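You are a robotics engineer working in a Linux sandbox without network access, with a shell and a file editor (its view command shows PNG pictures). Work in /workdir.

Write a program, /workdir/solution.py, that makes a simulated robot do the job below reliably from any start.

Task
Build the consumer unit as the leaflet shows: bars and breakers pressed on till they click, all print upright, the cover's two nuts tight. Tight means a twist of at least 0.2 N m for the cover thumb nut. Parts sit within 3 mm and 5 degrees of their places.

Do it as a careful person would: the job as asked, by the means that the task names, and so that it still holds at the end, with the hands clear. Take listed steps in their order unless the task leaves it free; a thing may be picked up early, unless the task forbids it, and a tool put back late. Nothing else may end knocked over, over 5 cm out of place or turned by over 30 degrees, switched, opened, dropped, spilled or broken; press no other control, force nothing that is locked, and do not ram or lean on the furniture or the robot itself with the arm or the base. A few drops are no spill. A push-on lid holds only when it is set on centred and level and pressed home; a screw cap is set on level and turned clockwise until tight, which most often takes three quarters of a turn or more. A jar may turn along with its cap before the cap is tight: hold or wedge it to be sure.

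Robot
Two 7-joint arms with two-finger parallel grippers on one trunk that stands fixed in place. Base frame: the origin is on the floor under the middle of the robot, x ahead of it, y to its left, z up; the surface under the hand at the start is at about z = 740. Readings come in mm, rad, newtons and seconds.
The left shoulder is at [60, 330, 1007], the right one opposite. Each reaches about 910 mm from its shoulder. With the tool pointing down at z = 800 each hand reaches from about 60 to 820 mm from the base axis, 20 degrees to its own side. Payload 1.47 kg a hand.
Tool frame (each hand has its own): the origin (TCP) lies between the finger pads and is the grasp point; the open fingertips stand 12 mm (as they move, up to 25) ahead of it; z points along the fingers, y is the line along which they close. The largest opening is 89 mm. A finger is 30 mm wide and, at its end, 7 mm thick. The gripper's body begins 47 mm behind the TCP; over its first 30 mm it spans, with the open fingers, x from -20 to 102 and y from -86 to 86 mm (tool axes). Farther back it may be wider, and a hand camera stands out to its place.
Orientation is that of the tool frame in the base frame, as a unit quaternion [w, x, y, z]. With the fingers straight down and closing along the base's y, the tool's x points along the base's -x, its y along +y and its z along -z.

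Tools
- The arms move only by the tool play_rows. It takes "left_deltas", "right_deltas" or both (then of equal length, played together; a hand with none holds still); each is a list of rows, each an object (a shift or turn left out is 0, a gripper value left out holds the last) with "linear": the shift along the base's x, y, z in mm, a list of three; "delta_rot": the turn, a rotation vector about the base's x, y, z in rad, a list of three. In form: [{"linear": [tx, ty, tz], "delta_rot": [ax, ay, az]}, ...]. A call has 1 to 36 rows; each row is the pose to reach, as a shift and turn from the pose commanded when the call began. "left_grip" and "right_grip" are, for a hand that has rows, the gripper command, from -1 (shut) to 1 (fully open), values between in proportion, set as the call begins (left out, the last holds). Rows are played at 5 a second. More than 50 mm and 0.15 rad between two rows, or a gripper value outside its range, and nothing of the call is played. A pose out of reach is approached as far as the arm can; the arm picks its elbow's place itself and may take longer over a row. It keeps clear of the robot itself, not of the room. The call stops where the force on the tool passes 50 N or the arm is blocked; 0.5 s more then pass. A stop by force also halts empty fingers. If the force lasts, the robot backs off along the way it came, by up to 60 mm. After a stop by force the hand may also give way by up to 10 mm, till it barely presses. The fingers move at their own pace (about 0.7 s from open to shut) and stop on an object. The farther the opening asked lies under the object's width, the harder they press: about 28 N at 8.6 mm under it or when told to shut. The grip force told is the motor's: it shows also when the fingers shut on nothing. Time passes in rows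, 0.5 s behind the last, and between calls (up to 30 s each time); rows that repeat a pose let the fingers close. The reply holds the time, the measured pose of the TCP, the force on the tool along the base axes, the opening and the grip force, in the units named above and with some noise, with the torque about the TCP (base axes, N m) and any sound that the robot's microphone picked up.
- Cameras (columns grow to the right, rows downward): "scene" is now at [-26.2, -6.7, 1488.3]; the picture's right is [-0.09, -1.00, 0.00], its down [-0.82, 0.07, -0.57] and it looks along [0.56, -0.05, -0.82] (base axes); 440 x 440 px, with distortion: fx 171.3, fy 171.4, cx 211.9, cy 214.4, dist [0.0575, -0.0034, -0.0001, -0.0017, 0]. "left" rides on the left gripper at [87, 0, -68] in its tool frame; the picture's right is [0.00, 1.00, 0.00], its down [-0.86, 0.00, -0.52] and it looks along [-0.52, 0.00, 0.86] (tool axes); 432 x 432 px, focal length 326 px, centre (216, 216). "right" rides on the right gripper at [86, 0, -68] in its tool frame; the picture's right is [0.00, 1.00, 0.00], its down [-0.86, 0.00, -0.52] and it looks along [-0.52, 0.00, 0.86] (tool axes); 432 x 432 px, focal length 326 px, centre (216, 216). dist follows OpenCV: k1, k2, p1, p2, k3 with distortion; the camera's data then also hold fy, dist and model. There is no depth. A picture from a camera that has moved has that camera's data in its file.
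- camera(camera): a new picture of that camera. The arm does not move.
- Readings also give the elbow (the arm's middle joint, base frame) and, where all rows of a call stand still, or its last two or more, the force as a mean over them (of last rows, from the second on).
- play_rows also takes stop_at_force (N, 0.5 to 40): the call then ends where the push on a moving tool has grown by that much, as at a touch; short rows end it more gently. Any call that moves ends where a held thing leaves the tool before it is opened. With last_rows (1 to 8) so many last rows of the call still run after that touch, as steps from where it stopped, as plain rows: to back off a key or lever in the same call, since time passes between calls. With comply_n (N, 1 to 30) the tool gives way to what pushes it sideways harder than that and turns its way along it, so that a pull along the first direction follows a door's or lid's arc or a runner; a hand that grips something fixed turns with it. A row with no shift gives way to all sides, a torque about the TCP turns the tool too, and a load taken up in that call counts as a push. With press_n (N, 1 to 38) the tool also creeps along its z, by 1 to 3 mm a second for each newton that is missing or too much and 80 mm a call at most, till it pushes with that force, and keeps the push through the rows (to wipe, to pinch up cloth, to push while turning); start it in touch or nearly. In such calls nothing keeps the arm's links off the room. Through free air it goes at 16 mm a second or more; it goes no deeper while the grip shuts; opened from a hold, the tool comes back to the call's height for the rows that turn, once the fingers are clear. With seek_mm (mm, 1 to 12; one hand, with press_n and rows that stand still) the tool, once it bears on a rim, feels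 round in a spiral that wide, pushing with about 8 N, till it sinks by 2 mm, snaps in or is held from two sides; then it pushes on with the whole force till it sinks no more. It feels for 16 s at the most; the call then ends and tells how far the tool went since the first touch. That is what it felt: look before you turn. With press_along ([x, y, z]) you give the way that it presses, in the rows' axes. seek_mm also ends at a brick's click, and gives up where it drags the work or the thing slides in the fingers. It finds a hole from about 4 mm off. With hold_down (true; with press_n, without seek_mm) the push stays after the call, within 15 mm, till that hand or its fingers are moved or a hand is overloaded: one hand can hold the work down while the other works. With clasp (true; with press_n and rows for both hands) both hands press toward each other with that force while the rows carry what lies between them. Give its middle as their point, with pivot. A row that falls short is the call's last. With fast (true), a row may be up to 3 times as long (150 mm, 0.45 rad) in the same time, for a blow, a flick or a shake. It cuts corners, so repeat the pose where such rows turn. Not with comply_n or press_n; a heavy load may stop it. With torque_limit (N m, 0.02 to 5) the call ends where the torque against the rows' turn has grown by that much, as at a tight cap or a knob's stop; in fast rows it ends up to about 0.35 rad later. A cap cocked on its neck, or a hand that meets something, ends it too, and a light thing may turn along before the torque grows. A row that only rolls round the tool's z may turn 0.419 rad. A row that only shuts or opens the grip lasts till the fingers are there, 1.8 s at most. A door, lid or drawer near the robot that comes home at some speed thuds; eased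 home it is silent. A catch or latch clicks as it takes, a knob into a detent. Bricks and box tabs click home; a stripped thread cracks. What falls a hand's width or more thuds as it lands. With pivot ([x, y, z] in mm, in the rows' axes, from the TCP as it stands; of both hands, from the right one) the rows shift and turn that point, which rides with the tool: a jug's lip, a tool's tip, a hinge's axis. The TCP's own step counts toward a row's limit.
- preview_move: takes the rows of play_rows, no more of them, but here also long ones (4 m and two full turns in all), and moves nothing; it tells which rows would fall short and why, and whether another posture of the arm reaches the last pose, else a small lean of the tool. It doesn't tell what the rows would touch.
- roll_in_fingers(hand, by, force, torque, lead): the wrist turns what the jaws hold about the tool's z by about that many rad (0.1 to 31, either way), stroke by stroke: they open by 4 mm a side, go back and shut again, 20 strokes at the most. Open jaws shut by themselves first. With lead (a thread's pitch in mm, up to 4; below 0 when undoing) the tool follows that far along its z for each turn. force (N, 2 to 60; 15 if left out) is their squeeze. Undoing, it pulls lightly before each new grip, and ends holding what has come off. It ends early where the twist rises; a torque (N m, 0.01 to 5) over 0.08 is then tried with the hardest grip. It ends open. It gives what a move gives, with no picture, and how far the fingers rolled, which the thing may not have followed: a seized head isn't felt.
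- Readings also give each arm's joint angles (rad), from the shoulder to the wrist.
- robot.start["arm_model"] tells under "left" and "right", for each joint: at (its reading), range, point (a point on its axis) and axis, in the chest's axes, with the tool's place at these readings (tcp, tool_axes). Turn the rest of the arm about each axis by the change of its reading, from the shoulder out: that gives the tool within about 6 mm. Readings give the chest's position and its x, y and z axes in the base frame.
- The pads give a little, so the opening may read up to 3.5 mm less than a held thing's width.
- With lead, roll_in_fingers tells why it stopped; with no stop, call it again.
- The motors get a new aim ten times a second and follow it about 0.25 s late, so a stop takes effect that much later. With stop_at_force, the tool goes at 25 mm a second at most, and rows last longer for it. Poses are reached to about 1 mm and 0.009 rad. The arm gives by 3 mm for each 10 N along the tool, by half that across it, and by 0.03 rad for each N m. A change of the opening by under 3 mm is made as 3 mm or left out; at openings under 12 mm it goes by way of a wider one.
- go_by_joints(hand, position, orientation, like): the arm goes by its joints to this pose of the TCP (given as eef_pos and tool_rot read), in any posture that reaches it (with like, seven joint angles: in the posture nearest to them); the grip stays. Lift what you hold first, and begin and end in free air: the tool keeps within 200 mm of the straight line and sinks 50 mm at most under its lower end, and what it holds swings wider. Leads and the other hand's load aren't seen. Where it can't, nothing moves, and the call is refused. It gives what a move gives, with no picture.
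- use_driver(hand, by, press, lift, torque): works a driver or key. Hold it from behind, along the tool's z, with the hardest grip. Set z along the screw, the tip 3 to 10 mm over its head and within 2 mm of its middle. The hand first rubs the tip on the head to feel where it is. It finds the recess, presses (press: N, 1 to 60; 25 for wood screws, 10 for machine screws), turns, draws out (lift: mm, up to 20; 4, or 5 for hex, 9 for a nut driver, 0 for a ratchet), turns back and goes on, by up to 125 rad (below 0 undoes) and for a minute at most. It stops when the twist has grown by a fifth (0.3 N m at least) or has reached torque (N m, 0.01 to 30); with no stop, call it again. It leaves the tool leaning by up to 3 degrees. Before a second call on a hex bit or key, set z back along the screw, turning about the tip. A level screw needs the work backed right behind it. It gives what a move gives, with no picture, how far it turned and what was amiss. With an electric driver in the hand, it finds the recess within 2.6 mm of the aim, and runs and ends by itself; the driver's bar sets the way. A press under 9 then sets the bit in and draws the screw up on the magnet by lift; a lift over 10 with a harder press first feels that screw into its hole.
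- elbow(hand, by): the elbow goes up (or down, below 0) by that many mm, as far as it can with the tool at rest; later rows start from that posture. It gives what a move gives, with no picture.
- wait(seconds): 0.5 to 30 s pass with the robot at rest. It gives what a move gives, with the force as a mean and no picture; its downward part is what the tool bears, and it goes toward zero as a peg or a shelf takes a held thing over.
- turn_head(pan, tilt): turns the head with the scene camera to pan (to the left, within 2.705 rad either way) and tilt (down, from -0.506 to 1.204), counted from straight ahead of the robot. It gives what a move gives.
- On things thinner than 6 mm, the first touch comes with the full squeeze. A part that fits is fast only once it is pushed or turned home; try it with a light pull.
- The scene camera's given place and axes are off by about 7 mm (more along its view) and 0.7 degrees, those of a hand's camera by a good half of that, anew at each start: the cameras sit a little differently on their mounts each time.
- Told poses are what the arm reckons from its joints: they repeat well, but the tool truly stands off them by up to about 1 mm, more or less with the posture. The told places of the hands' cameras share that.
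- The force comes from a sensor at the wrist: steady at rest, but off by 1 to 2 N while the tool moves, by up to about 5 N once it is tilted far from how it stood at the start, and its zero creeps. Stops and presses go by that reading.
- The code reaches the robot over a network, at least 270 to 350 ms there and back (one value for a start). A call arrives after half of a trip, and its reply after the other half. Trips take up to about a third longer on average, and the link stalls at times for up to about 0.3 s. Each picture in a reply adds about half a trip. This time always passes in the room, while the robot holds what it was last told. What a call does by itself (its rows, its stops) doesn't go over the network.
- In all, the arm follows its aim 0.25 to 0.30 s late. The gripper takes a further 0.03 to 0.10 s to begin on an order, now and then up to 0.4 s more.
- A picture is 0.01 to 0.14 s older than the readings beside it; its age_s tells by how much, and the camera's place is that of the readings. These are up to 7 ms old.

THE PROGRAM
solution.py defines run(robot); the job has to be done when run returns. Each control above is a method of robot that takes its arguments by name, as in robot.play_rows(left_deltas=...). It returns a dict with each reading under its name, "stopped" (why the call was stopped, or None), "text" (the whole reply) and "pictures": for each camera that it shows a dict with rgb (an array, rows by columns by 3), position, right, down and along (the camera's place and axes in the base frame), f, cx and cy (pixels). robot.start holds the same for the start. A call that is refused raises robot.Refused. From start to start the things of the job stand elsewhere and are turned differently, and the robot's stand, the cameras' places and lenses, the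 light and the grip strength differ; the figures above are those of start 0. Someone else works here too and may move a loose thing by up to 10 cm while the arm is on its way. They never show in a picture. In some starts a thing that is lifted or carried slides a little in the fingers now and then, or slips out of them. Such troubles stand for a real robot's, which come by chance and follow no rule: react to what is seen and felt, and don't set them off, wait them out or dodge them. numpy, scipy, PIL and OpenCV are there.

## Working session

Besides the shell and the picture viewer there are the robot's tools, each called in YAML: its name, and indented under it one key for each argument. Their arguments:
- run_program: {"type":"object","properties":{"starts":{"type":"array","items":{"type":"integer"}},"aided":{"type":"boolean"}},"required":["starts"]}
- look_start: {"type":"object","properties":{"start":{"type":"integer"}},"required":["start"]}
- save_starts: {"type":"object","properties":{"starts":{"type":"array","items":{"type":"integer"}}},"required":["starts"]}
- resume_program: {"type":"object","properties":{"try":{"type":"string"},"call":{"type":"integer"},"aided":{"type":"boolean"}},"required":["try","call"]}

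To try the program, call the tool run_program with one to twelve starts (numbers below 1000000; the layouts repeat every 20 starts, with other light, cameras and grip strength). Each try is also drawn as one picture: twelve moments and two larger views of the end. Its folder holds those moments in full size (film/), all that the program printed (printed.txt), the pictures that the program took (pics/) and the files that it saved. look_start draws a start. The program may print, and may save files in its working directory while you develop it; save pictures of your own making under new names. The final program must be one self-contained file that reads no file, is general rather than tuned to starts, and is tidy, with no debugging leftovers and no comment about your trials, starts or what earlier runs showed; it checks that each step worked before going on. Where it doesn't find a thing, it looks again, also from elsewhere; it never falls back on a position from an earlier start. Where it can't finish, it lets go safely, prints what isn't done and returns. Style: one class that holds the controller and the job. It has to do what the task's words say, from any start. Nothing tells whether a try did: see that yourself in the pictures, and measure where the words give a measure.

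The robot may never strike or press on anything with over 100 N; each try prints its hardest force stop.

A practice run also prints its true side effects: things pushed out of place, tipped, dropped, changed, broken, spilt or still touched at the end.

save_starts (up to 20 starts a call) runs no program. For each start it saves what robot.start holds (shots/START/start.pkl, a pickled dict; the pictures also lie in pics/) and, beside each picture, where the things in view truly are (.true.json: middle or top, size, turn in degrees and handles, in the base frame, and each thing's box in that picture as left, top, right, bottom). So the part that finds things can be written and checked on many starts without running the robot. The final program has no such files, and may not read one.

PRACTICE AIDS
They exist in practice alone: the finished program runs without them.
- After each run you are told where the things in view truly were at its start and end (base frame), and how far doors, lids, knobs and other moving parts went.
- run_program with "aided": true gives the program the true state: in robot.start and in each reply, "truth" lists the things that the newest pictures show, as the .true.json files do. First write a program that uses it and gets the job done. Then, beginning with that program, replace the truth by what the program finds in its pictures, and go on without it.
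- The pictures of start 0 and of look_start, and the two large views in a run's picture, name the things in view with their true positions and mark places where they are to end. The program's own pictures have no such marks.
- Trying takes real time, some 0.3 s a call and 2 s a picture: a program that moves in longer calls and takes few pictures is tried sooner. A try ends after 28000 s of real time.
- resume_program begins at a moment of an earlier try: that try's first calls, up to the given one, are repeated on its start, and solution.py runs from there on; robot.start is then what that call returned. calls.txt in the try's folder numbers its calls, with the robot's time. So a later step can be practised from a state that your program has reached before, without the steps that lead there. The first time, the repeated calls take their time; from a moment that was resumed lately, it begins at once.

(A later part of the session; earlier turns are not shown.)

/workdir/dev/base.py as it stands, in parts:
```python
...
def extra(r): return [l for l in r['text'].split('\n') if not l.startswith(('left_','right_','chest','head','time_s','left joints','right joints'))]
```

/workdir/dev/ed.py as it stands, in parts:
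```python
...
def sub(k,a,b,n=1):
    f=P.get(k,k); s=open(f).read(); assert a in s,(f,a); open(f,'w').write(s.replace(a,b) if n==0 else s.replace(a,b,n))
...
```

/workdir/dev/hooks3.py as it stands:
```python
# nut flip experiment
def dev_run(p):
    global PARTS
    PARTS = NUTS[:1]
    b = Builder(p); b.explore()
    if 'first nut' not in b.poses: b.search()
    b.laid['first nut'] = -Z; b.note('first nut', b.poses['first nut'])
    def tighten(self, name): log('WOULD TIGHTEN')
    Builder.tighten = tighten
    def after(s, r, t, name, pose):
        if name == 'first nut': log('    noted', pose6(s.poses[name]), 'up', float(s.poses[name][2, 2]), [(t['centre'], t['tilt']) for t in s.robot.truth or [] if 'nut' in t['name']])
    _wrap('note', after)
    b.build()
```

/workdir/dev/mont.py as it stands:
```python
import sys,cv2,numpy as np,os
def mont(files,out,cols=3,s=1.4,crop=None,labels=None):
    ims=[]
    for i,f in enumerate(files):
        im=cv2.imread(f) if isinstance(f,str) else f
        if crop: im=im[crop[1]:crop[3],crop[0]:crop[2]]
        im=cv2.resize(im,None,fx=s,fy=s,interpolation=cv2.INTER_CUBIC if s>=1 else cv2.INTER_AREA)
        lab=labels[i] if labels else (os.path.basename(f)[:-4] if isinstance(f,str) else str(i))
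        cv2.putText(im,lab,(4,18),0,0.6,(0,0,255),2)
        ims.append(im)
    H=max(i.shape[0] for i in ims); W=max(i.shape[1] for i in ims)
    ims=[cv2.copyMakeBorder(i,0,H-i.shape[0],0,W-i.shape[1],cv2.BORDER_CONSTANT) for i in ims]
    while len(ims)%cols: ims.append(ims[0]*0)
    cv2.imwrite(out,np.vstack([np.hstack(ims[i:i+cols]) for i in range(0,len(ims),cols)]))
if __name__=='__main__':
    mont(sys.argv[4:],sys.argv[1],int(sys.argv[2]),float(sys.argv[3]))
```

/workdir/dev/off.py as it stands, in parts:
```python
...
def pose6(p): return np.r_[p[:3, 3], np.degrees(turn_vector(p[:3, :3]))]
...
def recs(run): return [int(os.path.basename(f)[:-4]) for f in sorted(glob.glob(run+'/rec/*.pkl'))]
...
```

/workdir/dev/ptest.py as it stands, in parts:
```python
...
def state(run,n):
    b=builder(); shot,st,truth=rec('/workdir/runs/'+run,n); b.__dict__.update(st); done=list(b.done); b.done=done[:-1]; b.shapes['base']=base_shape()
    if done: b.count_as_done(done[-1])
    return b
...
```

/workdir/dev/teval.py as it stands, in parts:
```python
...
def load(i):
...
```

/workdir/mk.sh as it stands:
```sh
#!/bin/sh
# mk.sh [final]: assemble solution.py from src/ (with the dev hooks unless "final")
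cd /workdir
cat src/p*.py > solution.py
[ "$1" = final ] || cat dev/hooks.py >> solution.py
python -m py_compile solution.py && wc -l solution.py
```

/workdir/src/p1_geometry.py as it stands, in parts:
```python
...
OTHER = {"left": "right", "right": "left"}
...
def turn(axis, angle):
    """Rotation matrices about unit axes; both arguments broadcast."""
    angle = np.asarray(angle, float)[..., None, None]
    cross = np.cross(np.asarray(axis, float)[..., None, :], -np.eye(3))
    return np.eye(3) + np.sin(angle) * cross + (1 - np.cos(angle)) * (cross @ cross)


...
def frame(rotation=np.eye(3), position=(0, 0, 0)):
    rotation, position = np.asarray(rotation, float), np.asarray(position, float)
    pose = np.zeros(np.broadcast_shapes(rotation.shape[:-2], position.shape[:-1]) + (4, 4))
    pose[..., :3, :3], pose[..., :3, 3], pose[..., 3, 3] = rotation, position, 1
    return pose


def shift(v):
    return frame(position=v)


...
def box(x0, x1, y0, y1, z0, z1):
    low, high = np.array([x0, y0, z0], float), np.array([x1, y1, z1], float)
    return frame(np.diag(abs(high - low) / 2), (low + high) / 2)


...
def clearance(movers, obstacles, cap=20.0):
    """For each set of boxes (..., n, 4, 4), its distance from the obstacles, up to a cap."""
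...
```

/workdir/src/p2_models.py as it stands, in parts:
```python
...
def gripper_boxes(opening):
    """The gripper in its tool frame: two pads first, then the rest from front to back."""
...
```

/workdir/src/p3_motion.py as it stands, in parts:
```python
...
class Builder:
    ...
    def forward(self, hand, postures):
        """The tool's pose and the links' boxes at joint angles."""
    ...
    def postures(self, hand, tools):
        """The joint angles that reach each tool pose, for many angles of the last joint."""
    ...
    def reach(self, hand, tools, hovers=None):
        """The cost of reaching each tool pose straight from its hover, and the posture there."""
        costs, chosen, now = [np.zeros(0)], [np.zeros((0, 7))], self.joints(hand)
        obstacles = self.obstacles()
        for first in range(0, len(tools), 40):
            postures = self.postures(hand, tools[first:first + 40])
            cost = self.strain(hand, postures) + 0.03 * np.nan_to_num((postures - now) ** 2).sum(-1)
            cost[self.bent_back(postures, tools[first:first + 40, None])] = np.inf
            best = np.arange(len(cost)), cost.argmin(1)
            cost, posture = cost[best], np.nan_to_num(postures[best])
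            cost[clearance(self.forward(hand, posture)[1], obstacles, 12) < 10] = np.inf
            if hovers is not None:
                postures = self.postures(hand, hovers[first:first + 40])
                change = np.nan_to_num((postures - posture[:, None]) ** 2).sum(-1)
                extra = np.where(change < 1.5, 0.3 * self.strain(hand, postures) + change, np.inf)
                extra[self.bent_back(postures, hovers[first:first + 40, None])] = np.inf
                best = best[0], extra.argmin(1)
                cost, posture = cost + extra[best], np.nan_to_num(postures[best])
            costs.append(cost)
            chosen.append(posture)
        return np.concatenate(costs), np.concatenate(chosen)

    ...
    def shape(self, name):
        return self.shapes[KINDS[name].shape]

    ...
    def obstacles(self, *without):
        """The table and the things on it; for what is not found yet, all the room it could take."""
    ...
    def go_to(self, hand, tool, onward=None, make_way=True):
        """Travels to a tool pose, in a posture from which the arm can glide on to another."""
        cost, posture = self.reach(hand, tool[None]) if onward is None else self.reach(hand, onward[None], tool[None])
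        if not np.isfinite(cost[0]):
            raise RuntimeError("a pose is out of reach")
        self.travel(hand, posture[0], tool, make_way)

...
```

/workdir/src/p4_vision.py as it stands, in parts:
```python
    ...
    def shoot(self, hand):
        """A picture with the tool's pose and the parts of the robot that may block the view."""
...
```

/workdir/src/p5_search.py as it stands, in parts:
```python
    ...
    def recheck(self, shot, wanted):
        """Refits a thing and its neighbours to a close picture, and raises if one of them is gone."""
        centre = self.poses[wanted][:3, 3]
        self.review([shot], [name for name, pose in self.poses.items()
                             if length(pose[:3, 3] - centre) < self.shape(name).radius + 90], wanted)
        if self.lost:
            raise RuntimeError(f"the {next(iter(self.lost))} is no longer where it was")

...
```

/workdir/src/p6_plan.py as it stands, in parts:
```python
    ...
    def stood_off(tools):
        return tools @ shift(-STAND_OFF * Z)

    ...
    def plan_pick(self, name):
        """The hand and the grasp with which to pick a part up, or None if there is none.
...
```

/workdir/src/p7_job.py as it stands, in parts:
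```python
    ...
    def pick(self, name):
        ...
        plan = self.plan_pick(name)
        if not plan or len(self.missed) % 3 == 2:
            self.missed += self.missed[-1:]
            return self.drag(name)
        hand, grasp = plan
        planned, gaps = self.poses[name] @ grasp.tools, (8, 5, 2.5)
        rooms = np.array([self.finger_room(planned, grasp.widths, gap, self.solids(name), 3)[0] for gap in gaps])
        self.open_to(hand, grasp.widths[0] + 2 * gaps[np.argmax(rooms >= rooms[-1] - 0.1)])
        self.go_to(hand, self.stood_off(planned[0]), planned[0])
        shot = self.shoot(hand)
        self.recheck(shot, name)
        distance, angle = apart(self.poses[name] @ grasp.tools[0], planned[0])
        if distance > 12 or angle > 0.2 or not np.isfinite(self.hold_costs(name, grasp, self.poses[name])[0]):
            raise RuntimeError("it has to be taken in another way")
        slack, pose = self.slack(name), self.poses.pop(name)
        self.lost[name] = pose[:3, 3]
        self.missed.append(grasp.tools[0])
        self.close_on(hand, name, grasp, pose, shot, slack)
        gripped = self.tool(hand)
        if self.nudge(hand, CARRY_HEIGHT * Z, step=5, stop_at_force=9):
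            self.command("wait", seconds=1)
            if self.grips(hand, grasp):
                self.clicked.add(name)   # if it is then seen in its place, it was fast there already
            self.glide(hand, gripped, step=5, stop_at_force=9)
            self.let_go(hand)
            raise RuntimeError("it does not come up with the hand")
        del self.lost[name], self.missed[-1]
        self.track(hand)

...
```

```bash
cd /workdir; cat dev/ptest.py; cat dev/hooks2.py; cat dev/hooks3_chaos.txt; cat dev/ed.py
```

```text
from off import *
def state(run,n):
    b=builder(); shot,st,truth=rec('/workdir/runs/'+run,n); b.__dict__.update(st); done=list(b.done); b.done=done[:-1]; b.shapes['base']=base_shape()
    if done: b.count_as_done(done[-1])
    return b
def show(b,name):
    t=time.time(); r=b.plan_pick(name)
    if not r:
        h,tool,way=b.plan_drag(name); print('drag',h,pose6(inverse(b.poses['base'])@tool),rotate(b.poses['base'][:3,:3].T,way),time.time()-t); b.poses[name]=shift(way)@b.poses[name]; return
    h,g=r; T=b.poses[name]@g.tools[0]; print(h,'lean %.0f'%np.degrees(np.arccos(-T[2,2])),'tip',place(g.tools[0],finger_tip(g.widths[0])*Z),'t %.1f'%(time.time()-t),end=' ')
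    b.poses.pop(name); b.held[h]=SimpleNamespace(name=name,pose=inverse(g.tools[0]),grasp=g,doubts=0)
    if np.isfinite(b.seat_costs(h,name,g).min()): print('SEAT'); b.held={}; return True
    p=b.plan_put_down(h); T=p@g.tools[0]; d=lowest(p@b.shape(name).boxes)-b.table; print('-> up',p[2,2].round(2),'lean %.0f'%np.degrees(np.arccos(-T[2,2])),'drop %.1f'%d,p[:3,3].round()); b.held={}; b.poses[name]=shift(-d*Z)@p
if __name__=='__main__':
    b=state('028_start130',1003); b.poses['first nut']=b.poses['first nut']@UPSIDE_DOWN
    for _ in range(5):
        if show(b,'first nut'): break
    b=state('028_start122',1373)
    for _ in range(5):
        if show(b,'second nut'): break
    b=state('028_start128',[n for n in recs('/workdir/runs/028_start128') if n>300][0])
    for _ in range(5):
        if show(b,'neutral bar'): break
def _measured(s, r, t, name, guesses, shots, slack, *a, **k):
    g = guesses[0]; d = inverse(g) @ r[0]
    if name == s._want or len(guesses) > 1 or r[1] < 0.4 and r[2] > 0.3 or name == 'base' or slack != NEAR_TABLE or np.linalg.norm(d[:3, 3]) > 2: log('    measure', name, len(guesses), 'score', float(r[1]), 'share', float(r[2]), 'moved', pose6(d), *(['cpu', t] if t > 0.3 else []))
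_wrap('measure', _measured)
Builder._want = None
def _begin(kind):
    def f(s, *a, **k):
        _os.makedirs('snap', exist_ok=True)
        st = snapshot(s); st['state'] = None
        _pickle.dump(st, open('snap/%04d.pkl' % s.robot.n, 'wb'))
        log('==', kind, '@%d' % s.robot.n, *[x for x in a if isinstance(x, str)], [h.name for h in s.held.values()])
    return f
for _n in ('pick', 'pass_on', 'search', 'fasten', 'explore', 'withdraw', 'look_over'): _wrap(_n, before=_begin(_n))
for _n in ('seat', 'hand_over', 'put_down', 'wiggle', 'drag', 'look_for', 'survey'): _wrap(_n, before=lambda s, *a, _n=_n, **k: log(' --', _n, *[x for x in a if isinstance(x, str)], *([a[1][:3, 3]] if _n == 'press' else [])))
def _planned(s, r, t, name):
    if not r: return log('    plan NONE')
    g = r[1]; T = s.poses[name] @ g.tools[0]
    log('    plan', r[0], 'w', float(g.widths[0]), 'lean', float(np.degrees(np.arccos(np.clip(-T[2, 2], -1, 1)))), 'tip', place(g.tools[0], finger_tip(g.widths[0]) * Z), 'cpu', t)
_wrap('plan_pick', _planned)
_wrap('fasten', lambda s, r, t, name: log('DONE', name, 't', float(s.robot.t)))
_wrap('close_on', lambda s, r, t, hand, name, grasp, *a: log('    gripped off', pose6(s.held[hand].pose @ grasp.tools[0]), 'traced', len(s.held[hand].shape.edges)))
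def _track(f):
    def g(s, hand):
        old = s.held[hand].pose; shot = f(s, hand); h = s.held[hand]
        log('    track', h.name, 'edges', float(s.judge(h.shape, shot.tool @ h.pose, [shot], s.others(h.name), [])[1]), *([] if np.allclose(old, h.pose) else ['SLID', pose6(inverse(old) @ h.pose)]))
        return shot
    return g
Builder.track = _track(Builder.track)
def _traced(name):
    f = getattr(Builder, name)
    def g(s, *a):
        try: return f(s, *a)
        except (RuntimeError, s.robot.Refused) as e: log('TROUBLE', name, str(e)[:150]); raise
        except Exception: log('TROUBLE BUG', _tb.format_exc()); raise
    setattr(Builder, name, g)
_traced('advance'); _traced('recover')
_wrap('press_till_click', lambda s, r, t, hand, name, tool: log('    pressed', name, name in s.clicked))
_wrap('detect_tumbled', lambda s, r, t, name, *a: log('    tumbled', name, 'cpu', t, pose6(s.poses[name]) if name in s.poses else 'NOT FOUND'))
def restore(p, run, n):
    """a Builder in the state that a run's newest snapshot up to call n holds"""
    import glob
    start = p.start; p.start = _pickle.load(open('/workdir/shots/0/start.pkl', 'rb'))
    b = Builder(p); p.start = start
    f = [f for f in sorted(glob.glob('/workdir/runs/%s/snap/*.pkl' % run)) if int(f[-8:-4]) <= n][-1]
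    b.__dict__.update(_pickle.load(open(f, 'rb'))); b.state = start; p.n = n
    for h in b.held.values(): h.doubts = getattr(h, 'doubts', 0)
    if not isinstance(b.placed, dict): b.placed = {}; b.calibrated = True
    done, b.done = b.done, []
    for d in done: b.count_as_done(d)
    if not isinstance(b.clicked, set): b.clicked = set(); b.unsure = False
    b.__dict__.setdefault('ruled_out', [])
    return b
def dev_run(p):
    Builder(p).build()
if _os.path.exists('/workdir/dev/hooks3.py'): exec(open('/workdir/dev/hooks3.py').read())
# chaos: drop parts on their way to the seat, to practise the recovery
def dev_run(p):
    b = Builder(p); rng = np.random.default_rng(int(abs(p.start['left_eef_pos'][0]) * 10)); dropped = set()
    chosen = set(rng.choice(BARS, 1)) | set(rng.choice(MODULES, 1)) | set(rng.choice(NUTS, 1)) | ({'cover'} if rng.random() < 0.4 else set())
    seat = Builder.seat
    def chaos(self, hand, where):
        held = self.held[hand]; name = held.name
        if name in chosen and name not in dropped:
            dropped.add(name)
            goal = self.poses['base'] @ where @ inverse(held.pose); over = self.over_seat(name, goal)
            posture = self.reach(hand, goal[None], over[None])[1][0]; u = rng.uniform(0.55, 1.0)
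            self.park(OTHER[hand]); route = [self.joints(hand)] + self.route(hand, posture)
            for via in route[1:-1]: self.swing(hand, via)
            self.swing(hand, route[-2] + u * (route[-1] - route[-2]))
            log('TROUBLE CHAOS drop', name, 'u %.2f' % u, 'at', place(inverse(self.poses['base']) @ self.tool(hand) @ held.pose, self.shape(name).centre).round())
            self.open_to(hand, min(held.grasp.widths[0] + 12, FULL_OPENING)); self.open_to(hand, 0)
            self.command('wait', seconds=1)
        return seat(self, hand, where)
    Builder.seat = chaos
    b.build()
import glob
P={k:glob.glob(f'/workdir/src/p{k}*')[0] for k in range(1,8)}
def sub(k,a,b,n=1):
    f=P.get(k,k); s=open(f).read(); assert a in s,(f,a); open(f,'w').write(s.replace(a,b) if n==0 else s.replace(a,b,n))
def between(k,a,b,new):
    """replace from the start of a up to the start of b (None: the end)"""
    f=P.get(k,k); s=open(f).read(); i=s.index(a); j=len(s) if b is None else s.index(b,i+1); open(f,'w').write(s[:i]+new+s[j:])
```

```bash
cd /workdir; grep -n -A6 "== pick @170" runs/029_start140/log.txt | cut -c1-200; grep -n -A6 "== pick @95" runs/029_start144/log.txt | cut -c1-200; cd dev; cat > /tmp/t140.py <<'E'
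import sys; sys.path.insert(0,'/workdir/dev')
from off import *
from ptest import *
import pickle
for run,n in (('029_start140',170),('029_start144',95)):
    r=[k for k in recs('/workdir/runs/'+run) if k<=n+6][-1]
    b=state(run,r); 
    snap=pickle.load(open('/workdir/runs/%s/snap/%04d.pkl'%(run,n),'rb')); st=b.state; b.__dict__.update(snap); b.state=st
    name='first nut'
    h,g=b.plan_pick(name); T=b.poses[name]@g.tools[0]
    print(run,r,h,pose6(T))
    so=b.stood_off(T); c,p=b.reach(h,T[None],so[None]); print(c,p)
    for w in (g.widths[0]+5,g.widths[0]+16):
        bx=so@gripper_boxes(w)
        for nm in b.poses:
            cl=[clearance(x[None],b.poses[nm]@b.shape(nm).boxes) for x in bx]
            if min(cl)<10: print(w,nm,np.round(cl,1))
    links=b.forward(h,p[0])[1]
    print('links',[clearance(x[None],b.obstacles()) for x in links])
E
python /tmp/t140.py
```

```text
207:== pick @170 first nut []
208-    plan left w 26.400 lean 51.212 tip [ 6.12 -6.12  2.  ] cpu 0.766
209-  #171 t368 l play 1x [0. 0. 0.] [0. 0. 0.] left_grip=-0.05 -> [360.2, 470.0, 1039.8] F [-0.3, 0.13, 0.12] T [-0.02, -0.04, -0.01] w 42.300  
210-  #172 t372 r go_b  -> [360.0, -469.5, 1040.1] F [0.0, 0.3, -0.2] T [-0.04, -0.01, 0.02] w 88.500 [-0.49, -0.508, 0.045, 2.306, 0.019, 1.344, 0.049] 
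211-TROUBLE advance there is no room for the arm
212-== pick @172 first nut []
213-    plan left w 26.400 lean 51.212 tip [ 6.12 -6.12  2.  ] cpu 0.823
99:== pick @95 first nut []
100-    plan left w 26.400 lean 60.000 tip [ 5.   -0.    2.09] cpu 0.805
101-  #96 t201 l play 1x [0. 0. 0.] [0. 0. 0.] left_grip=-0.05 -> [359.9, 470.0, 1039.8] F [0.02, -0.07, -0.09] T [-0.01, -0.01, 0.01] w 42.500  
102-  #97 t205 r go_b  -> [360.0, -470.1, 1039.3] F [0.9, 0.1, -0.2] T [-0.02, 0.13, 0.0] w 88.900 [-0.487, -0.506, 0.04, 2.306, 0.019, 1.342, 0.047] 
103-TROUBLE advance there is no room for the arm
104-== pick @97 first nut []
105-    plan left w 26.400 lean 60.000 tip [ 5.   -0.    2.09] cpu 0.805
029_start140 170 left [ 349.47 -101.28  776.91 -134.76  -61.98  -66.58]
[0.56] [[ 1.49  0.78 -0.14  1.47 -0.62  1.48  2.47]]
links [array(20.), array(20.), array(20.)]
029_start144 95 left [ 388.6  -193.28  766.25 -154.18   -5.09  -89.02]
[0.95] [[ 1.58  0.69 -0.19  1.82 -1.2   1.02  2.38]]
links [array(20.), array(20.), array(20.)]
```

```bash
cd /workdir/dev; cat >> /tmp/t140.py <<'E'
    print('so',so[:3,3],'z',so[:3,2],'x',so[:3,0])
    o=OTHER[h]; side=1 if o=='left' else -1
    tool = frame(turn(Z, 0.5 * side) @ turn(X, np.pi), (360, 470 * side, b.table + 300))
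    pp=b.reach(o,tool[None])[1][0]
    ob=np.concatenate([b.forward(o,pp)[0]@gripper_boxes(88),b.forward(o,pp)[1]])
    mine=np.concatenate([so@gripper_boxes(42),links])
    print(np.round([clearance(x[None],ob,100) for x in mine]))
    print(np.round([clearance(x[None],b.obstacles(),100) for x in mine]))
    print(np.round([clearance(x[None],mine,100) for x in ob]), b.lost)
E
python /tmp/t140.py
```

```text
029_start140 170 left [ 349.47 -101.28  776.91 -134.76  -61.98  -66.58]
[0.56] [[ 1.49  0.78 -0.14  1.47 -0.62  1.48  2.47]]
links [array(20.), array(20.), array(20.)]
so [ 307.73 -143.31  824.52] z [ 0.55  0.55 -0.63] x [0.39 0.49 0.78]
[100. 100. 100. 100. 100. 100. 100. 100. 100. 100. 100. 100. 100. 100.  66. 100. -22. -31.]
[ 42.  45.  53.  56.  68.  71.  69.  73.  81.  94. 100. 100.  88. 100. 100. 100. 100. 100.]
[100. 100. 100. 100. 100. 100. 100. 100. 100. 100. 100. 100. 100. 100. 100. -31. 100. 100.] {}
029_start144 95 left [ 388.6  -193.28  766.25 -154.18   -5.09  -89.02]
[0.95] [[ 1.58  0.69 -0.19  1.82 -1.2   1.02  2.38]]
links [array(20.), array(20.), array(20.)]
so [ 322.92 -197.62  804.25] z [ 0.86  0.06 -0.5 ] x [0.5  0.03 0.87]
[100. 100. 100. 100. 100. 100. 100. 100. 100. 100. 100. 100. 100.  87.  60. 100.  20. -27.]
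[ 26.  35.  31.  44.  44.  44.  46.  60.  52.  66. 100. 100.  55.  78. 100. 100. 100.  93.]
[100. 100. 100. 100. 100. 100. 100. 100. 100. 100. 100. 100. 100. 100. 100. -27. 100. 100.] {}
```

```bash
cd /workdir/dev; cp -r ../src /tmp/src_ctx9a; mv hooks3.py hooks3_flip.txt; python - <<'E'
from ed import *
sub(3,'''        obstacles = self.obstacles()
        for first in range(0, len(tools), 40):''','''        shoulder = shift(self.arms[OTHER[hand]].points[0]) @ box(-110, 110, -110, 110, -300, 200)
        obstacles = np.concatenate([self.obstacles(), [shoulder]])
        for first in range(0, len(tools), 40):''')
sub(3,'''                cost, posture = cost + extra[best], np.nan_to_num(postures[best])
''','''                cost, posture = cost + extra[best], np.nan_to_num(postures[best])
                cost[clearance(self.forward(hand, posture)[1], obstacles, 12) < 10] = np.inf
''')
sub(7,'''        self.go_to(hand, self.stood_off(planned[0]), planned[0])
        shot = self.shoot(hand)
        self.recheck(shot, name)
''','''        self.missed.append(grasp.tools[0])
        self.go_to(hand, self.stood_off(planned[0]), planned[0])
        del self.missed[-1]
        shot = self.shoot(hand)
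        self.recheck(shot, name)
''')
E
cd ..; ./mk.sh; cd dev; python /tmp/t140.py; python ptest.py
```

```text
2096 solution.py
029_start140 170 right [ 360.84 -103.    778.3  -138.02  -47.68  -34.25]
[1.78] [[ 0.04  0.08 -0.15  2.82 -1.61 -0.68  0.92]]
links [array(20.), array(20.), array(20.)]
so [ 343.12 -148.28  836.71] z [ 0.23  0.6  -0.77] x [0.71 0.43 0.55]
[100. 100. 100. 100. 100. 100. 100. 100. 100. 100. 100. 100. 100. 100. 100. 100. 100. 100.]
[ 62.  41.  71.  43.  94.  63.  91.  64.  77.  69. 100. 100. 100. 100. 100. 100. 100. 100.]
[100. 100. 100. 100. 100. 100. 100. 100. 100. 100. 100. 100. 100. 100. 100. 100. 100. 100.] {}
029_start144 95 right [ 409.91 -191.87  771.98  172.83    5.7   -46.31]
[0.35] [[ 0.36  0.39 -0.08  1.91  0.14  1.36  0.15]]
links [array(20.), array(20.), array(20.)]
so [ 447.83 -189.37  837.8 ] z [-0.5  -0.03 -0.87] x [ 0.86  0.06 -0.5 ]
[100. 100. 100. 100. 100. 100. 100. 100. 100. 100. 100. 100. 100. 100. 100. 100. 100. 100.]
[ 38.  56.  30.  67.  38.  88.  51.  94.  60.  64.  49.  82. 100. 100. 100. 100. 100. 100.]
[100. 100. 100. 100. 100. 100. 100. 100. 100. 100. 100. 100. 100. 100. 100. 100. 100. 100.] {}
right lean 60 tip [ 0.   -5.    2.09] t 1.3 -> up 0.0 lean 30 drop 0.0 [398. 120. 752.]
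right lean 60 tip [0.   8.66 5.75] t 0.8 SEAT
left lean 49 tip [-2.71 -6.53 -0.07] t 0.7 -> up 1.0 lean 45 drop 13.1 [450.  90. 753.]
right lean 0 tip [0. 0. 7.] t 4.9 SEAT
drag right [-36.17  75.27  54.57 138.52 114.94   0.  ] [-33.02 -11.61  -0.  ] 2.106389045715332
right lean 2 tip [-22.     0.    11.25] t 1.3 SEAT
```

```bash
cd /workdir; ls dev/hooks3.py
```

```text
ls: cannot access 'dev/hooks3.py': No such file or directory
```

run_program:
  starts: [150,151,152,153,154,155,156,157,158,159,160,161]
  aided: true

```text
start 150: the program ran to its end; ended at 2003 s after 1021 calls; force stops 2, the hardest at 50 N; side effects: none; picture: runs/030_start150/film.png
truly, at the start (base frame, mm): consumer unit base middle [453.0, -122.0, 776.0], turned -83.0 degrees; consumer unit cover middle [406.0, -458.0, 750.0], turned -63.0 degrees; neutral terminal bar middle [473.0, 70.0, 747.0], turned -111.0 degrees; earth terminal bar middle [266.0, 93.0, 747.0], turned -66.0 degrees; insulated busbar middle [292.0, -158.0, 753.0], turned -92.0 degrees; main switch module middle [469.0, 228.0, 758.0], turned -150.0 degrees; earth leakage module middle [568.0, 75.0, 758.0], turned 163.0 degrees; hob breaker module middle [223.0, 208.0, 749.0], turned -178.0 degrees; oven breaker module middle [375.0, 87.0, 749.0], turned 135.0 degrees; socket breaker module middle [326.0, 245.0, 775.0], turned -154.0 degrees; fridge breaker module middle [338.0, 354.0, 749.0], turned -67.0 degrees; light breaker module middle [614.0, 191.0, 749.0], turned 16.0 degrees; cover thumb nut middle [579.0, -309.0, 748.0], turned 6.0 degrees; leaflet middle [786.0, -105.0, 873.0], turned -98.0 degrees
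truly, at the end (base frame, mm): consumer unit base middle [453.0, -123.0, 776.0], turned -83.0 degrees; consumer unit cover middle [453.0, -124.0, 804.0], turned -83.0 degrees; main switch module middle [452.0, -187.0, 783.0], turned -83.0 degrees; earth leakage module middle [448.0, -151.0, 783.0], turned -83.0 degrees; hob breaker module middle [444.0, -124.0, 782.0], turned -83.0 degrees; oven breaker module middle [443.0, -106.0, 782.0], turned -83.0 degrees; socket breaker module middle [441.0, -88.0, 783.0], turned -83.0 degrees; fridge breaker module middle [439.0, -70.0, 782.0], turned -83.0 degrees; light breaker module middle [436.0, -52.0, 783.0], turned -83.0 degrees; cover thumb nut middle [465.0, -223.0, 805.0], turned 0.0 degrees; cover thumb nut middle [441.0, -22.0, 805.0], turned 146.0 degrees; leaflet middle [477.0, 323.0, 760.0], turned -124.0 degrees
The first nut is tight at 0.37 N m.
The second nut is tight at 0.41 N m.

start 151: the program ran to its end; ended at 1905 s after 969 calls; force stops 0; side effects: none; picture: runs/030_start151/film.png
truly, at the start (base frame, mm): consumer unit base middle [552.0, -165.0, 776.0], turned -74.0 degrees; consumer unit cover middle [433.0, -463.0, 750.0], turned 80.0 degrees; neutral terminal bar middle [292.0, -191.0, 747.0], turned -105.0 degrees; earth terminal bar middle [319.0, -93.0, 753.0], turned -85.0 degrees; insulated busbar middle [352.0, -162.0, 753.0], turned -89.0 degrees; main switch module middle [354.0, 124.0, 758.0], turned 24.0 degrees; earth leakage module middle [547.0, 286.0, 758.0], turned 73.0 degrees; hob breaker module middle [521.0, 59.0, 749.0], turned 128.0 degrees; oven breaker module middle [333.0, -9.0, 749.0], turned 75.0 degrees; socket breaker module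 middle [282.0, 94.0, 749.0], turned -160.0 degrees; fridge breaker module middle [327.0, 332.0, 749.0], turned -163.0 degrees; light breaker module middle [665.0, 92.0, 749.0], turned -7.0 degrees; cover thumb nut middle [632.0, -357.0, 748.0], turned -154.0 degrees; cover thumb nut middle [363.0, -294.0, 748.0], turned -154.0 degrees; leaflet middle [823.0, -217.0, 873.0], turned -86.0 degrees
truly, at the end (base frame, mm): consumer unit base middle [552.0, -166.0, 776.0], turned -75.0 degrees; consumer unit cover middle [551.0, -166.0, 804.0], turned -75.0 degrees; main switch module middle [560.0, -229.0, 783.0], turned -75.0 degrees; earth leakage module middle [551.0, -194.0, 782.0], turned -75.0 degrees; hob breaker module middle [544.0, -168.0, 783.0], turned -75.0 degrees; oven breaker module middle [539.0, -151.0, 783.0], turned -75.0 degrees; socket breaker module middle [534.0, -133.0, 783.0], turned -75.0 degrees; fridge breaker module middle [529.0, -116.0, 783.0], turned -75.0 degrees; light breaker module middle [525.0, -98.0, 783.0], turned -75.0 degrees; cover thumb nut middle [578.0, -263.0, 805.0], turned -151.0 degrees; cover thumb nut middle [525.0, -68.0, 805.0], turned -165.0 degrees
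The first nut is tight at 0.33 N m.
The second nut is tight at 0.34 N m.

start 152: the program ran to its end; ended at 1981 s after 1011 calls; force stops 1, the hardest at 50 N; side effects: none; picture: runs/030_start152/film.png
truly, at the start (base frame, mm): consumer unit base middle [527.0, -177.0, 776.0], turned -88.0 degrees; consumer unit cover middle [427.0, -478.0, 750.0], turned -32.0 degrees; neutral terminal bar middle [317.0, -229.0, 747.0], turned 145.0 degrees; earth terminal bar middle [363.0, -53.0, 747.0], turned -138.0 degrees; insulated busbar middle [278.0, -20.0, 746.0], turned -88.0 degrees; main switch module middle [593.0, 304.0, 758.0], turned -160.0 degrees; earth leakage module middle [615.0, 23.0, 758.0], turned -7.0 degrees; hob breaker module middle [545.0, 148.0, 749.0], turned 84.0 degrees; oven breaker module middle [396.0, 98.0, 749.0], turned 61.0 degrees; socket breaker module middle [390.0, 358.0, 749.0], turned 148.0 degrees; fridge breaker module middle [330.0, -138.0, 749.0], turned 82.0 degrees; light breaker module middle [363.0, 221.0, 749.0], turned -137.0 degrees; cover thumb nut middle [673.0, -320.0, 748.0], turned -92.0 degrees; cover thumb nut middle [633.0, -455.0, 748.0], turned -39.0 degrees; leaflet middle [823.0, -225.0, 873.0], turned -83.0 degrees
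truly, at the end (base frame, mm): consumer unit base middle [526.0, -178.0, 776.0], turned -88.0 degrees; consumer unit cover middle [527.0, -177.0, 804.0], turned -89.0 degrees; main switch module middle [520.0, -241.0, 783.0], turned -88.0 degrees; earth leakage module middle [519.0, -206.0, 783.0], turned -88.0 degrees; hob breaker module middle [519.0, -178.0, 783.0], turned -88.0 degrees; oven breaker module middle [518.0, -160.0, 782.0], turned -88.0 degrees; socket breaker module middle [517.0, -142.0, 783.0], turned -88.0 degrees; fridge breaker module middle [517.0, -124.0, 783.0], turned -88.0 degrees; light breaker module middle [517.0, -106.0, 782.0], turned -88.0 degrees; cover thumb nut middle [530.0, -279.0, 805.0], turned -107.0 degrees; cover thumb nut middle [523.0, -77.0, 805.0], turned -40.0 degrees
The first nut is tight at 0.32 N m.
The second nut is tight at 0.35 N m.

start 153: the program ran to its end; ended at 2275 s after 1116 calls; force stops 1, the hardest at 50 N; side effects: none; picture: runs/030_start153/film.png
truly, at the start (base frame, mm): consumer unit base middle [695.0, -110.0, 776.0], turned 98.0 degrees; consumer unit cover middle [571.0, -390.0, 750.0], turned -83.0 degrees; neutral terminal bar middle [510.0, -163.0, 747.0], turned 62.0 degrees; earth terminal bar middle [482.0, 250.0, 747.0], turned -164.0 degrees; insulated busbar middle [683.0, 194.0, 746.0], turned -156.0 degrees; main switch module middle [752.0, 94.0, 758.0], turned 87.0 degrees; earth leakage module middle [613.0, 85.0, 758.0], turned -80.0 degrees; hob breaker module middle [449.0, 28.0, 749.0], turned 158.0 degrees; oven breaker module middle [832.0, 215.0, 749.0], turned -102.0 degrees; socket breaker module middle [570.0, 447.0, 749.0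], turned -60.0 degrees; fridge breaker module middle [470.0, 141.0, 749.0], turned -87.0 degrees; light breaker module middle [565.0, 373.0, 749.0], turned -60.0 degrees; cover thumb nut middle [718.0, -406.0, 748.0], turned 179.0 degrees; cover thumb nut middle [840.0, -293.0, 748.0], turned -69.0 degrees
truly, at the end (base frame, mm): consumer unit base middle [694.0, -110.0, 776.0], turned 97.0 degrees; consumer unit cover middle [694.0, -110.0, 804.0], turned 97.0 degrees; main switch module middle [694.0, -46.0, 783.0], turned 97.0 degrees; earth leakage module middle [699.0, -81.0, 783.0], turned 97.0 degrees; hob breaker module middle [703.0, -109.0, 782.0], turned 97.0 degrees; oven breaker module middle [705.0, -126.0, 782.0], turned 97.0 degrees; socket breaker module middle [707.0, -144.0, 782.0], turned 97.0 degrees; fridge breaker module middle [709.0, -162.0, 783.0], turned 97.0 degrees; light breaker module middle [712.0, -180.0, 783.0], turned 97.0 degrees; cover thumb nut middle [681.0, -9.0, 805.0], turned -135.0 degrees; cover thumb nut middle [707.0, -210.0, 805.0], turned 19.0 degrees
The first nut is tight at 0.34 N m.
The second nut is tight at 0.33 N m.

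start 154: the program ran to its end; ended at 2033 s after 1013 calls; force stops 0; side effects: none; picture: runs/030_start154/film.png
truly, at the start (base frame, mm): consumer unit base middle [552.0, -120.0, 776.0], turned -92.0 degrees; consumer unit cover middle [490.0, -417.0, 750.0], turned -134.0 degrees; neutral terminal bar middle [355.0, -206.0, 747.0], turned -16.0 degrees; earth terminal bar middle [390.0, 11.0, 747.0], turned -176.0 degrees; insulated busbar middle [418.0, -100.0, 753.0], turned -90.0 degrees; main switch module middle [644.0, 58.0, 758.0], turned 83.0 degrees; earth leakage module middle [365.0, 249.0, 758.0], turned 7.0 degrees; hob breaker module middle [419.0, 123.0, 749.0], turned 121.0 degrees; oven breaker module middle [658.0, 176.0, 749.0], turned -26.0 degrees; socket breaker module middle [540.0, 148.0, 749.0], turned -134.0 degrees; fridge breaker module middle [344.0, -76.0, 749.0], turned 134.0 degrees; light breaker module middle [526.0, 363.0, 749.0], turned 118.0 degrees; cover thumb nut middle [772.0, -380.0, 748.0], turned -14.0 degrees; cover thumb nut middle [707.0, -44.0, 748.0], turned -137.0 degrees
truly, at the end (base frame, mm): consumer unit base middle [552.0, -121.0, 776.0], turned -92.0 degrees; consumer unit cover middle [552.0, -120.0, 804.0], turned -92.0 degrees; main switch module middle [542.0, -184.0, 782.0], turned -92.0 degrees; earth leakage module middle [543.0, -148.0, 782.0], turned -92.0 degrees; hob breaker module middle [544.0, -121.0, 782.0], turned -92.0 degrees; oven breaker module middle [545.0, -103.0, 783.0], turned -92.0 degrees; socket breaker module middle [546.0, -85.0, 783.0], turned -92.0 degrees; fridge breaker module middle [546.0, -67.0, 783.0], turned -92.0 degrees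; light breaker module middle [547.0, -49.0, 782.0], turned -92.0 degrees; cover thumb nut middle [549.0, -222.0, 805.0], turned -5.0 degrees; cover thumb nut middle [556.0, -20.0, 805.0], turned 153.0 degrees
The first nut is tight at 0.31 N m.
The second nut is tight at 0.33 N m.

start 155: the program ran to its end; ended at 1998 s after 1031 calls; force stops 1, the hardest at 52 N; side effects: none; picture: runs/030_start155/film.png
truly, at the start (base frame, mm): consumer unit base middle [515.0, -7.0, 776.0], turned -89.0 degrees; consumer unit cover middle [468.0, -290.0, 750.0], turned -86.0 degrees; neutral terminal bar middle [321.0, -127.0, 747.0], turned -76.0 degrees; earth terminal bar middle [540.0, 143.0, 747.0], turned 180.0 degrees; insulated busbar middle [372.0, 223.0, 746.0], turned 86.0 degrees; main switch module middle [345.0, 475.0, 758.0], turned -92.0 degrees; earth leakage module middle [567.0, 493.0, 758.0], turned -168.0 degrees; hob breaker module middle [543.0, 229.0, 749.0], turned -1.0 degrees; oven breaker module middle [288.0, 254.0, 749.0], turned -161.0 degrees; socket breaker module middle [595.0, 341.0, 749.0], turned -130.0 degrees; fridge breaker module middle [443.0, 226.0, 749.0], turned -170.0 degrees; light breaker module middle [286.0, 376.0, 749.0], turned -132.0 degrees; cover thumb nut middle [652.0, 50.0, 748.0], turned -102.0 degrees; cover thumb nut middle [691.0, -185.0, 748.0], turned 172.0 degrees; leaflet middle [823.0, 125.0, 873.0], turned -80.0 degrees
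truly, at the end (base frame, mm): consumer unit base middle [515.0, -7.0, 776.0], turned -89.0 degrees; consumer unit cover middle [516.0, -8.0, 804.0], turned -90.0 degrees; main switch module middle [508.0, -70.0, 782.0], turned -89.0 degrees; earth leakage module middle [507.0, -34.0, 782.0], turned -89.0 degrees; hob breaker module middle [507.0, -7.0, 783.0], turned -89.0 degrees; oven breaker module middle [507.0, 11.0, 783.0], turned -89.0 degrees; socket breaker module middle [507.0, 29.0, 783.0], turned -89.0 degrees; fridge breaker module middle [507.0, 47.0, 782.0], turned -89.0 degrees; light breaker module middle [507.0, 65.0, 783.0], turned -89.0 degrees; cover thumb nut middle [514.0, 94.0, 805.0], turned -159.0 degrees; cover thumb nut middle [516.0, -108.0, 805.0], turned -157.0 degrees
The first nut is tight at 0.35 N m.
The second nut is tight at 0.34 N m.

start 156: the program ran to its end; ended at 2205 s after 1065 calls; force stops 0; side effects: none; picture: runs/030_start156/film.png
truly, at the start (base frame, mm): consumer unit base middle [465.0, -200.0, 776.0], turned -90.0 degrees; consumer unit cover middle [470.0, -591.0, 750.0], turned 124.0 degrees; neutral terminal bar middle [285.0, -371.0, 747.0], turned -134.0 degrees; earth terminal bar middle [302.0, -111.0, 747.0], turned 60.0 degrees; insulated busbar middle [551.0, -21.0, 746.0], turned 180.0 degrees; main switch module middle [623.0, 152.0, 758.0], turned -37.0 degrees; earth leakage module middle [321.0, -221.0, 758.0], turned 85.0 degrees; hob breaker module middle [477.0, 236.0, 749.0], turned 143.0 degrees; oven breaker module middle [228.0, 69.0, 749.0], turned 146.0 degrees; socket breaker module middle [254.0, 229.0, 749.0], turned 5.0 degrees; fridge breaker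 module middle [392.0, 280.0, 775.0], turned 1.0 degrees; light breaker module middle [375.0, 52.0, 749.0], turned 82.0 degrees; cover thumb nut middle [627.0, -220.0, 748.0], turned 159.0 degrees; cover thumb nut middle [557.0, -400.0, 748.0], turned -54.0 degrees; leaflet middle [789.0, -207.0, 873.0], turned -95.0 degrees
truly, at the end (base frame, mm): consumer unit base middle [464.0, -200.0, 776.0], turned -90.0 degrees; consumer unit cover middle [464.0, -200.0, 804.0], turned -91.0 degrees; main switch module middle [456.0, -264.0, 782.0], turned -90.0 degrees; earth leakage module middle [456.0, -228.0, 782.0], turned -90.0 degrees; hob breaker module middle [457.0, -200.0, 783.0], turned -90.0 degrees; oven breaker module middle [457.0, -182.0, 782.0], turned -90.0 degrees; socket breaker module middle [457.0, -164.0, 783.0], turned -90.0 degrees; fridge breaker module middle [457.0, -146.0, 783.0], turned -90.0 degrees; light breaker module middle [457.0, -128.0, 783.0], turned -90.0 degrees; cover thumb nut middle [465.0, -99.0, 805.0], turned 155.0 degrees; cover thumb nut middle [464.0, -301.0, 805.0], turned -22.0 degrees
The first nut is tight at 0.40 N m.
The second nut is tight at 0.33 N m.

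start 157: the program ran to its end; ended at 2264 s after 1141 calls; force stops 1, the hardest at 50 N; side effects: none; picture: runs/030_start157/film.png
truly, at the start (base frame, mm): consumer unit base middle [515.0, -100.0, 776.0], turned -90.0 degrees; consumer unit cover middle [469.0, -420.0, 750.0], turned 94.0 degrees; neutral terminal bar middle [327.0, 100.0, 747.0], turned -92.0 degrees; earth terminal bar middle [368.0, -223.0, 747.0], turned -70.0 degrees; insulated busbar middle [343.0, -38.0, 746.0], turned -102.0 degrees; main switch module middle [401.0, 145.0, 758.0], turned -89.0 degrees; earth leakage module middle [618.0, 169.0, 758.0], turned -138.0 degrees; hob breaker module middle [268.0, 100.0, 749.0], turned 160.0 degrees; oven breaker module middle [291.0, 205.0, 749.0], turned 113.0 degrees; socket breaker module middle [318.0, 291.0, 749.0], turned -56.0 degrees; fridge breaker module middle [480.0, 267.0, 775.0], turned 52.0 degrees; light breaker module middle [339.0, 396.0, 749.0], turned -80.0 degrees; cover thumb nut middle [681.0, -157.0, 748.0], turned -99.0 degrees; cover thumb nut middle [663.0, 6.0, 748.0], turned -10.0 degrees
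truly, at the end (base frame, mm): consumer unit base middle [515.0, -101.0, 776.0], turned -90.0 degrees; consumer unit cover middle [515.0, -100.0, 804.0], turned -90.0 degrees; main switch module middle [507.0, -164.0, 783.0], turned -90.0 degrees; earth leakage module middle [507.0, -128.0, 782.0], turned -90.0 degrees; hob breaker module middle [507.0, -101.0, 782.0], turned -90.0 degrees; oven breaker module middle [507.0, -83.0, 783.0], turned -90.0 degrees; socket breaker module middle [507.0, -65.0, 783.0], turned -90.0 degrees; fridge breaker module middle [507.0, -47.0, 783.0], turned -90.0 degrees; light breaker module middle [507.0, -29.0, 783.0], turned -90.0 degrees; cover thumb nut middle [515.0, 0.0, 805.0], turned -103.0 degrees; cover thumb nut middle [515.0, -202.0, 805.0], turned -64.0 degrees
The first nut is tight at 0.41 N m.
The second nut is tight at 0.35 N m.

start 158: the program ran to its end; ended at 1990 s after 1026 calls; force stops 0; side effects: none; picture: runs/030_start158/film.png
truly, at the start (base frame, mm): consumer unit base middle [511.0, -26.0, 776.0], turned -91.0 degrees; consumer unit cover middle [406.0, -348.0, 750.0], turned -174.0 degrees; neutral terminal bar middle [362.0, -117.0, 747.0], turned 76.0 degrees; earth terminal bar middle [306.0, 92.0, 747.0], turned 80.0 degrees; insulated busbar middle [350.0, 148.0, 746.0], turned 91.0 degrees; main switch module middle [594.0, 442.0, 758.0], turned 68.0 degrees; earth leakage module middle [669.0, 6.0, 758.0], turned -171.0 degrees; hob breaker module middle [448.0, 381.0, 749.0], turned -149.0 degrees; oven breaker module middle [640.0, 193.0, 749.0], turned -22.0 degrees; socket breaker module middle [329.0, 430.0, 749.0], turned -80.0 degrees; fridge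 breaker module middle [428.0, 156.0, 749.0], turned 10.0 degrees; light breaker module middle [523.0, 268.0, 749.0], turned -87.0 degrees; cover thumb nut middle [685.0, -243.0, 748.0], turned 65.0 degrees; cover thumb nut middle [657.0, -142.0, 748.0], turned 87.0 degrees; leaflet middle [831.0, -95.0, 873.0], turned -88.0 degrees
truly, at the end (base frame, mm): consumer unit base middle [511.0, -27.0, 776.0], turned -92.0 degrees; consumer unit cover middle [511.0, -27.0, 804.0], turned -92.0 degrees; main switch module middle [501.0, -90.0, 783.0], turned -92.0 degrees; earth leakage module middle [502.0, -54.0, 782.0], turned -92.0 degrees; hob breaker module middle [503.0, -26.0, 782.0], turned -92.0 degrees; oven breaker module middle [504.0, -8.0, 783.0], turned -92.0 degrees; socket breaker module middle [504.0, 10.0, 783.0], turned -92.0 degrees; fridge breaker module middle [504.0, 28.0, 783.0], turned -92.0 degrees; light breaker module middle [505.0, 46.0, 783.0], turned -92.0 degrees; cover thumb nut middle [508.0, -128.0, 805.0], turned 102.0 degrees; cover thumb nut middle [513.0, 74.0, 805.0], turned 132.0 degrees
The first nut is tight at 0.33 N m.
The second nut is tight at 0.32 N m.

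start 159: the program ran to its end; ended at 1903 s after 963 calls; force stops 0; side effects: none; picture: runs/030_start159/film.png
truly, at the start (base frame, mm): consumer unit base middle [534.0, -16.0, 776.0], turned -164.0 degrees; consumer unit cover middle [455.0, -332.0, 750.0], turned -78.0 degrees; neutral terminal bar middle [326.0, -129.0, 747.0], turned 97.0 degrees; earth terminal bar middle [303.0, 45.0, 747.0], turned 7.0 degrees; insulated busbar middle [368.0, -4.0, 753.0], turned -89.0 degrees; main switch module middle [302.0, 143.0, 758.0], turned 170.0 degrees; earth leakage module middle [548.0, 216.0, 758.0], turned 1.0 degrees; hob breaker module middle [634.0, 338.0, 749.0], turned 169.0 degrees; oven breaker module middle [415.0, 277.0, 749.0], turned -60.0 degrees; socket breaker module middle [432.0, 389.0, 749.0], turned -58.0 degrees; fridge breaker module middle [415.0, 209.0, 749.0], turned 143.0 degrees; light breaker module middle [296.0, 401.0, 749.0], turned 137.0 degrees; cover thumb nut middle [291.0, -326.0, 748.0], turned -38.0 degrees; cover thumb nut middle [611.0, -210.0, 748.0], turned 116.0 degrees
truly, at the end (base frame, mm): consumer unit base middle [534.0, -16.0, 776.0], turned -164.0 degrees; consumer unit cover middle [534.0, -16.0, 804.0], turned -164.0 degrees; main switch module middle [471.0, -26.0, 782.0], turned -164.0 degrees; earth leakage module middle [506.0, -16.0, 783.0], turned -164.0 degrees; hob breaker module middle [532.0, -9.0, 783.0], turned -164.0 degrees; oven breaker module middle [549.0, -4.0, 783.0], turned -164.0 degrees; socket breaker module middle [566.0, 1.0, 783.0], turned -164.0 degrees; fridge breaker module middle [584.0, 6.0, 782.0], turned -164.0 degrees; light breaker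 module middle [601.0, 11.0, 782.0], turned -164.0 degrees; cover thumb nut middle [631.0, 12.0, 805.0], turned -77.0 degrees; cover thumb nut middle [437.0, -44.0, 805.0], turned 119.0 degrees
The first nut is tight at 0.33 N m.
The second nut is tight at 0.32 N m.

start 160: the program ran to its end; ended at 2056 s after 1025 calls; force stops 0; side effects: none; picture: runs/030_start160/film.png
truly, at the start (base frame, mm): consumer unit base middle [515.0, -100.0, 776.0], turned -90.0 degrees; consumer unit cover middle [402.0, -367.0, 750.0], turned 16.0 degrees; neutral terminal bar middle [290.0, -139.0, 747.0], turned 89.0 degrees; earth terminal bar middle [351.0, -159.0, 747.0], turned -29.0 degrees; insulated busbar middle [459.0, 127.0, 746.0], turned -97.0 degrees; main switch module middle [308.0, 359.0, 758.0], turned 178.0 degrees; earth leakage module middle [385.0, 202.0, 758.0], turned -179.0 degrees; hob breaker module middle [563.0, 136.0, 749.0], turned -36.0 degrees; oven breaker module middle [478.0, 360.0, 749.0], turned -93.0 degrees; socket breaker module middle [338.0, 81.0, 749.0], turned -148.0 degrees; fridge breaker module middle [299.0, 181.0, 749.0], turned -18.0 degrees; light breaker module middle [689.0, 16.0, 749.0], turned 88.0 degrees; cover thumb nut middle [709.0, -295.0, 748.0], turned -144.0 degrees; cover thumb nut middle [620.0, -461.0, 748.0], turned -85.0 degrees
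truly, at the end (base frame, mm): consumer unit base middle [515.0, -100.0, 776.0], turned -90.0 degrees; consumer unit cover middle [515.0, -101.0, 804.0], turned -90.0 degrees; main switch module middle [506.0, -164.0, 783.0], turned -90.0 degrees; earth leakage module middle [507.0, -128.0, 782.0], turned -90.0 degrees; hob breaker module middle [507.0, -100.0, 783.0], turned -90.0 degrees; oven breaker module middle [507.0, -82.0, 783.0], turned -90.0 degrees; socket breaker module middle [507.0, -64.0, 783.0], turned -90.0 degrees; fridge breaker module middle [507.0, -46.0, 783.0], turned -90.0 degrees; light breaker module middle [507.0, -28.0, 782.0], turned -90.0 degrees; cover thumb nut middle [514.0, -201.0, 805.0], turned -137.0 degrees; cover thumb nut middle [515.0, 1.0, 805.0], turned -42.0 degrees
The first nut is tight at 0.40 N m.
The second nut is tight at 0.33 N m.

start 161: the program ran to its end; ended at 1935 s after 959 calls; force stops 2, the hardest at 50 N; side effects: none; picture: runs/030_start161/film.png
truly, at the start (base frame, mm): consumer unit base middle [541.0, -105.0, 776.0], turned 12.0 degrees; consumer unit cover middle [388.0, -369.0, 750.0], turned -90.0 degrees; neutral terminal bar middle [352.0, 131.0, 747.0], turned 100.0 degrees; earth terminal bar middle [302.0, -9.0, 753.0], turned -87.0 degrees; insulated busbar middle [365.0, -88.0, 753.0], turned -95.0 degrees; main switch module middle [539.0, 202.0, 758.0], turned -134.0 degrees; earth leakage module middle [620.0, 82.0, 758.0], turned 86.0 degrees; hob breaker module middle [371.0, 389.0, 749.0], turned -39.0 degrees; oven breaker module middle [315.0, 239.0, 749.0], turned 25.0 degrees; socket breaker module middle [384.0, 271.0, 749.0], turned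 -65.0 degrees; fridge breaker module middle [561.0, 353.0, 749.0], turned 22.0 degrees; light breaker module middle [475.0, 154.0, 749.0], turned -88.0 degrees; cover thumb nut middle [621.0, -482.0, 748.0], turned -55.0 degrees; cover thumb nut middle [613.0, -315.0, 748.0], turned 42.0 degrees; leaflet middle [799.0, -187.0, 873.0], turned -90.0 degrees
truly, at the end (base frame, mm): consumer unit base middle [543.0, -105.0, 776.0], turned 12.0 degrees; consumer unit cover middle [543.0, -105.0, 804.0], turned 12.0 degrees; main switch module middle [607.0, -100.0, 783.0], turned 12.0 degrees; earth leakage module middle [572.0, -108.0, 783.0], turned 12.0 degrees; hob breaker module middle [544.0, -112.0, 783.0], turned 12.0 degrees; oven breaker module middle [527.0, -117.0, 782.0], turned 12.0 degrees; socket breaker module middle [509.0, -121.0, 783.0], turned 12.0 degrees; fridge breaker module middle [491.0, -123.0, 783.0], turned 12.0 degrees; light breaker module middle [474.0, -128.0, 783.0], turned 12.0 degrees; cover thumb nut middle [444.0, -125.0, 805.0], turned -4.0 degrees; cover thumb nut middle [641.0, -84.0, 805.0], turned -97.0 degrees
The first nut is tight at 0.37 N m.
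The second nut is tight at 0.32 N m.
```

```bash
cd /workdir; for s in 150 151 152 153 154 155 156 157 158 159 160 161; do echo "== $s: $(grep -E 'TROUBLE' runs/030_start$s/log.txt | cut -c17-80 | tr '\n' ';')"; done; ls runs/030_start150 runs/030_start150/film
```

```text
== 150: the fingers did not get hold of it;
== 151: the fingers did not get hold of it;
== 152: 
== 153: [-0.14  0.47  0.08  1.87  0.79  1.54 -2.47];the arm was stopped: stopped (left hand): the held thing left th;it slipped out of the fingers;it does not turn down tight;
== 154: the fingers did not get hold of it;
== 155: the fingers did not get hold of it;
== 156: the neutral bar is no longer where it was;the fingers did not get hold of it;the arm was stopped: stopped (left hand): the held thing left th;it slipped out of the fingers;the arm was stopped: stopped (right hand): the held thing left t;it slipped out of the fingers;
== 157: the fingers did not get hold of it;it met something on its way down;it met something on its way down;it has slid too far in the fingers;it does not stand in its place;the hob breaker is no longer where it was;
== 158: [-0.36  0.49  0.33  1.88  0.71  1.47  0.73];the arm was stopped: stopped (left hand): the held thing left th;it slipped out of the fingers;
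== 159: 
== 160: the fingers did not get hold of it;
== 161: 
runs/030_start150:
calls.txt
film
film.png
log.txt
pics
printed.txt
rec
snap
solution.py

runs/030_start150/film:
00_0s.png
01_53s.png
02_111s.png
03_179s.png
04_283s.png
05_442s.png
06_715s.png
07_883s.png
08_1090s.png
09_1341s.png
10_1648s.png
11_2003s.png
```

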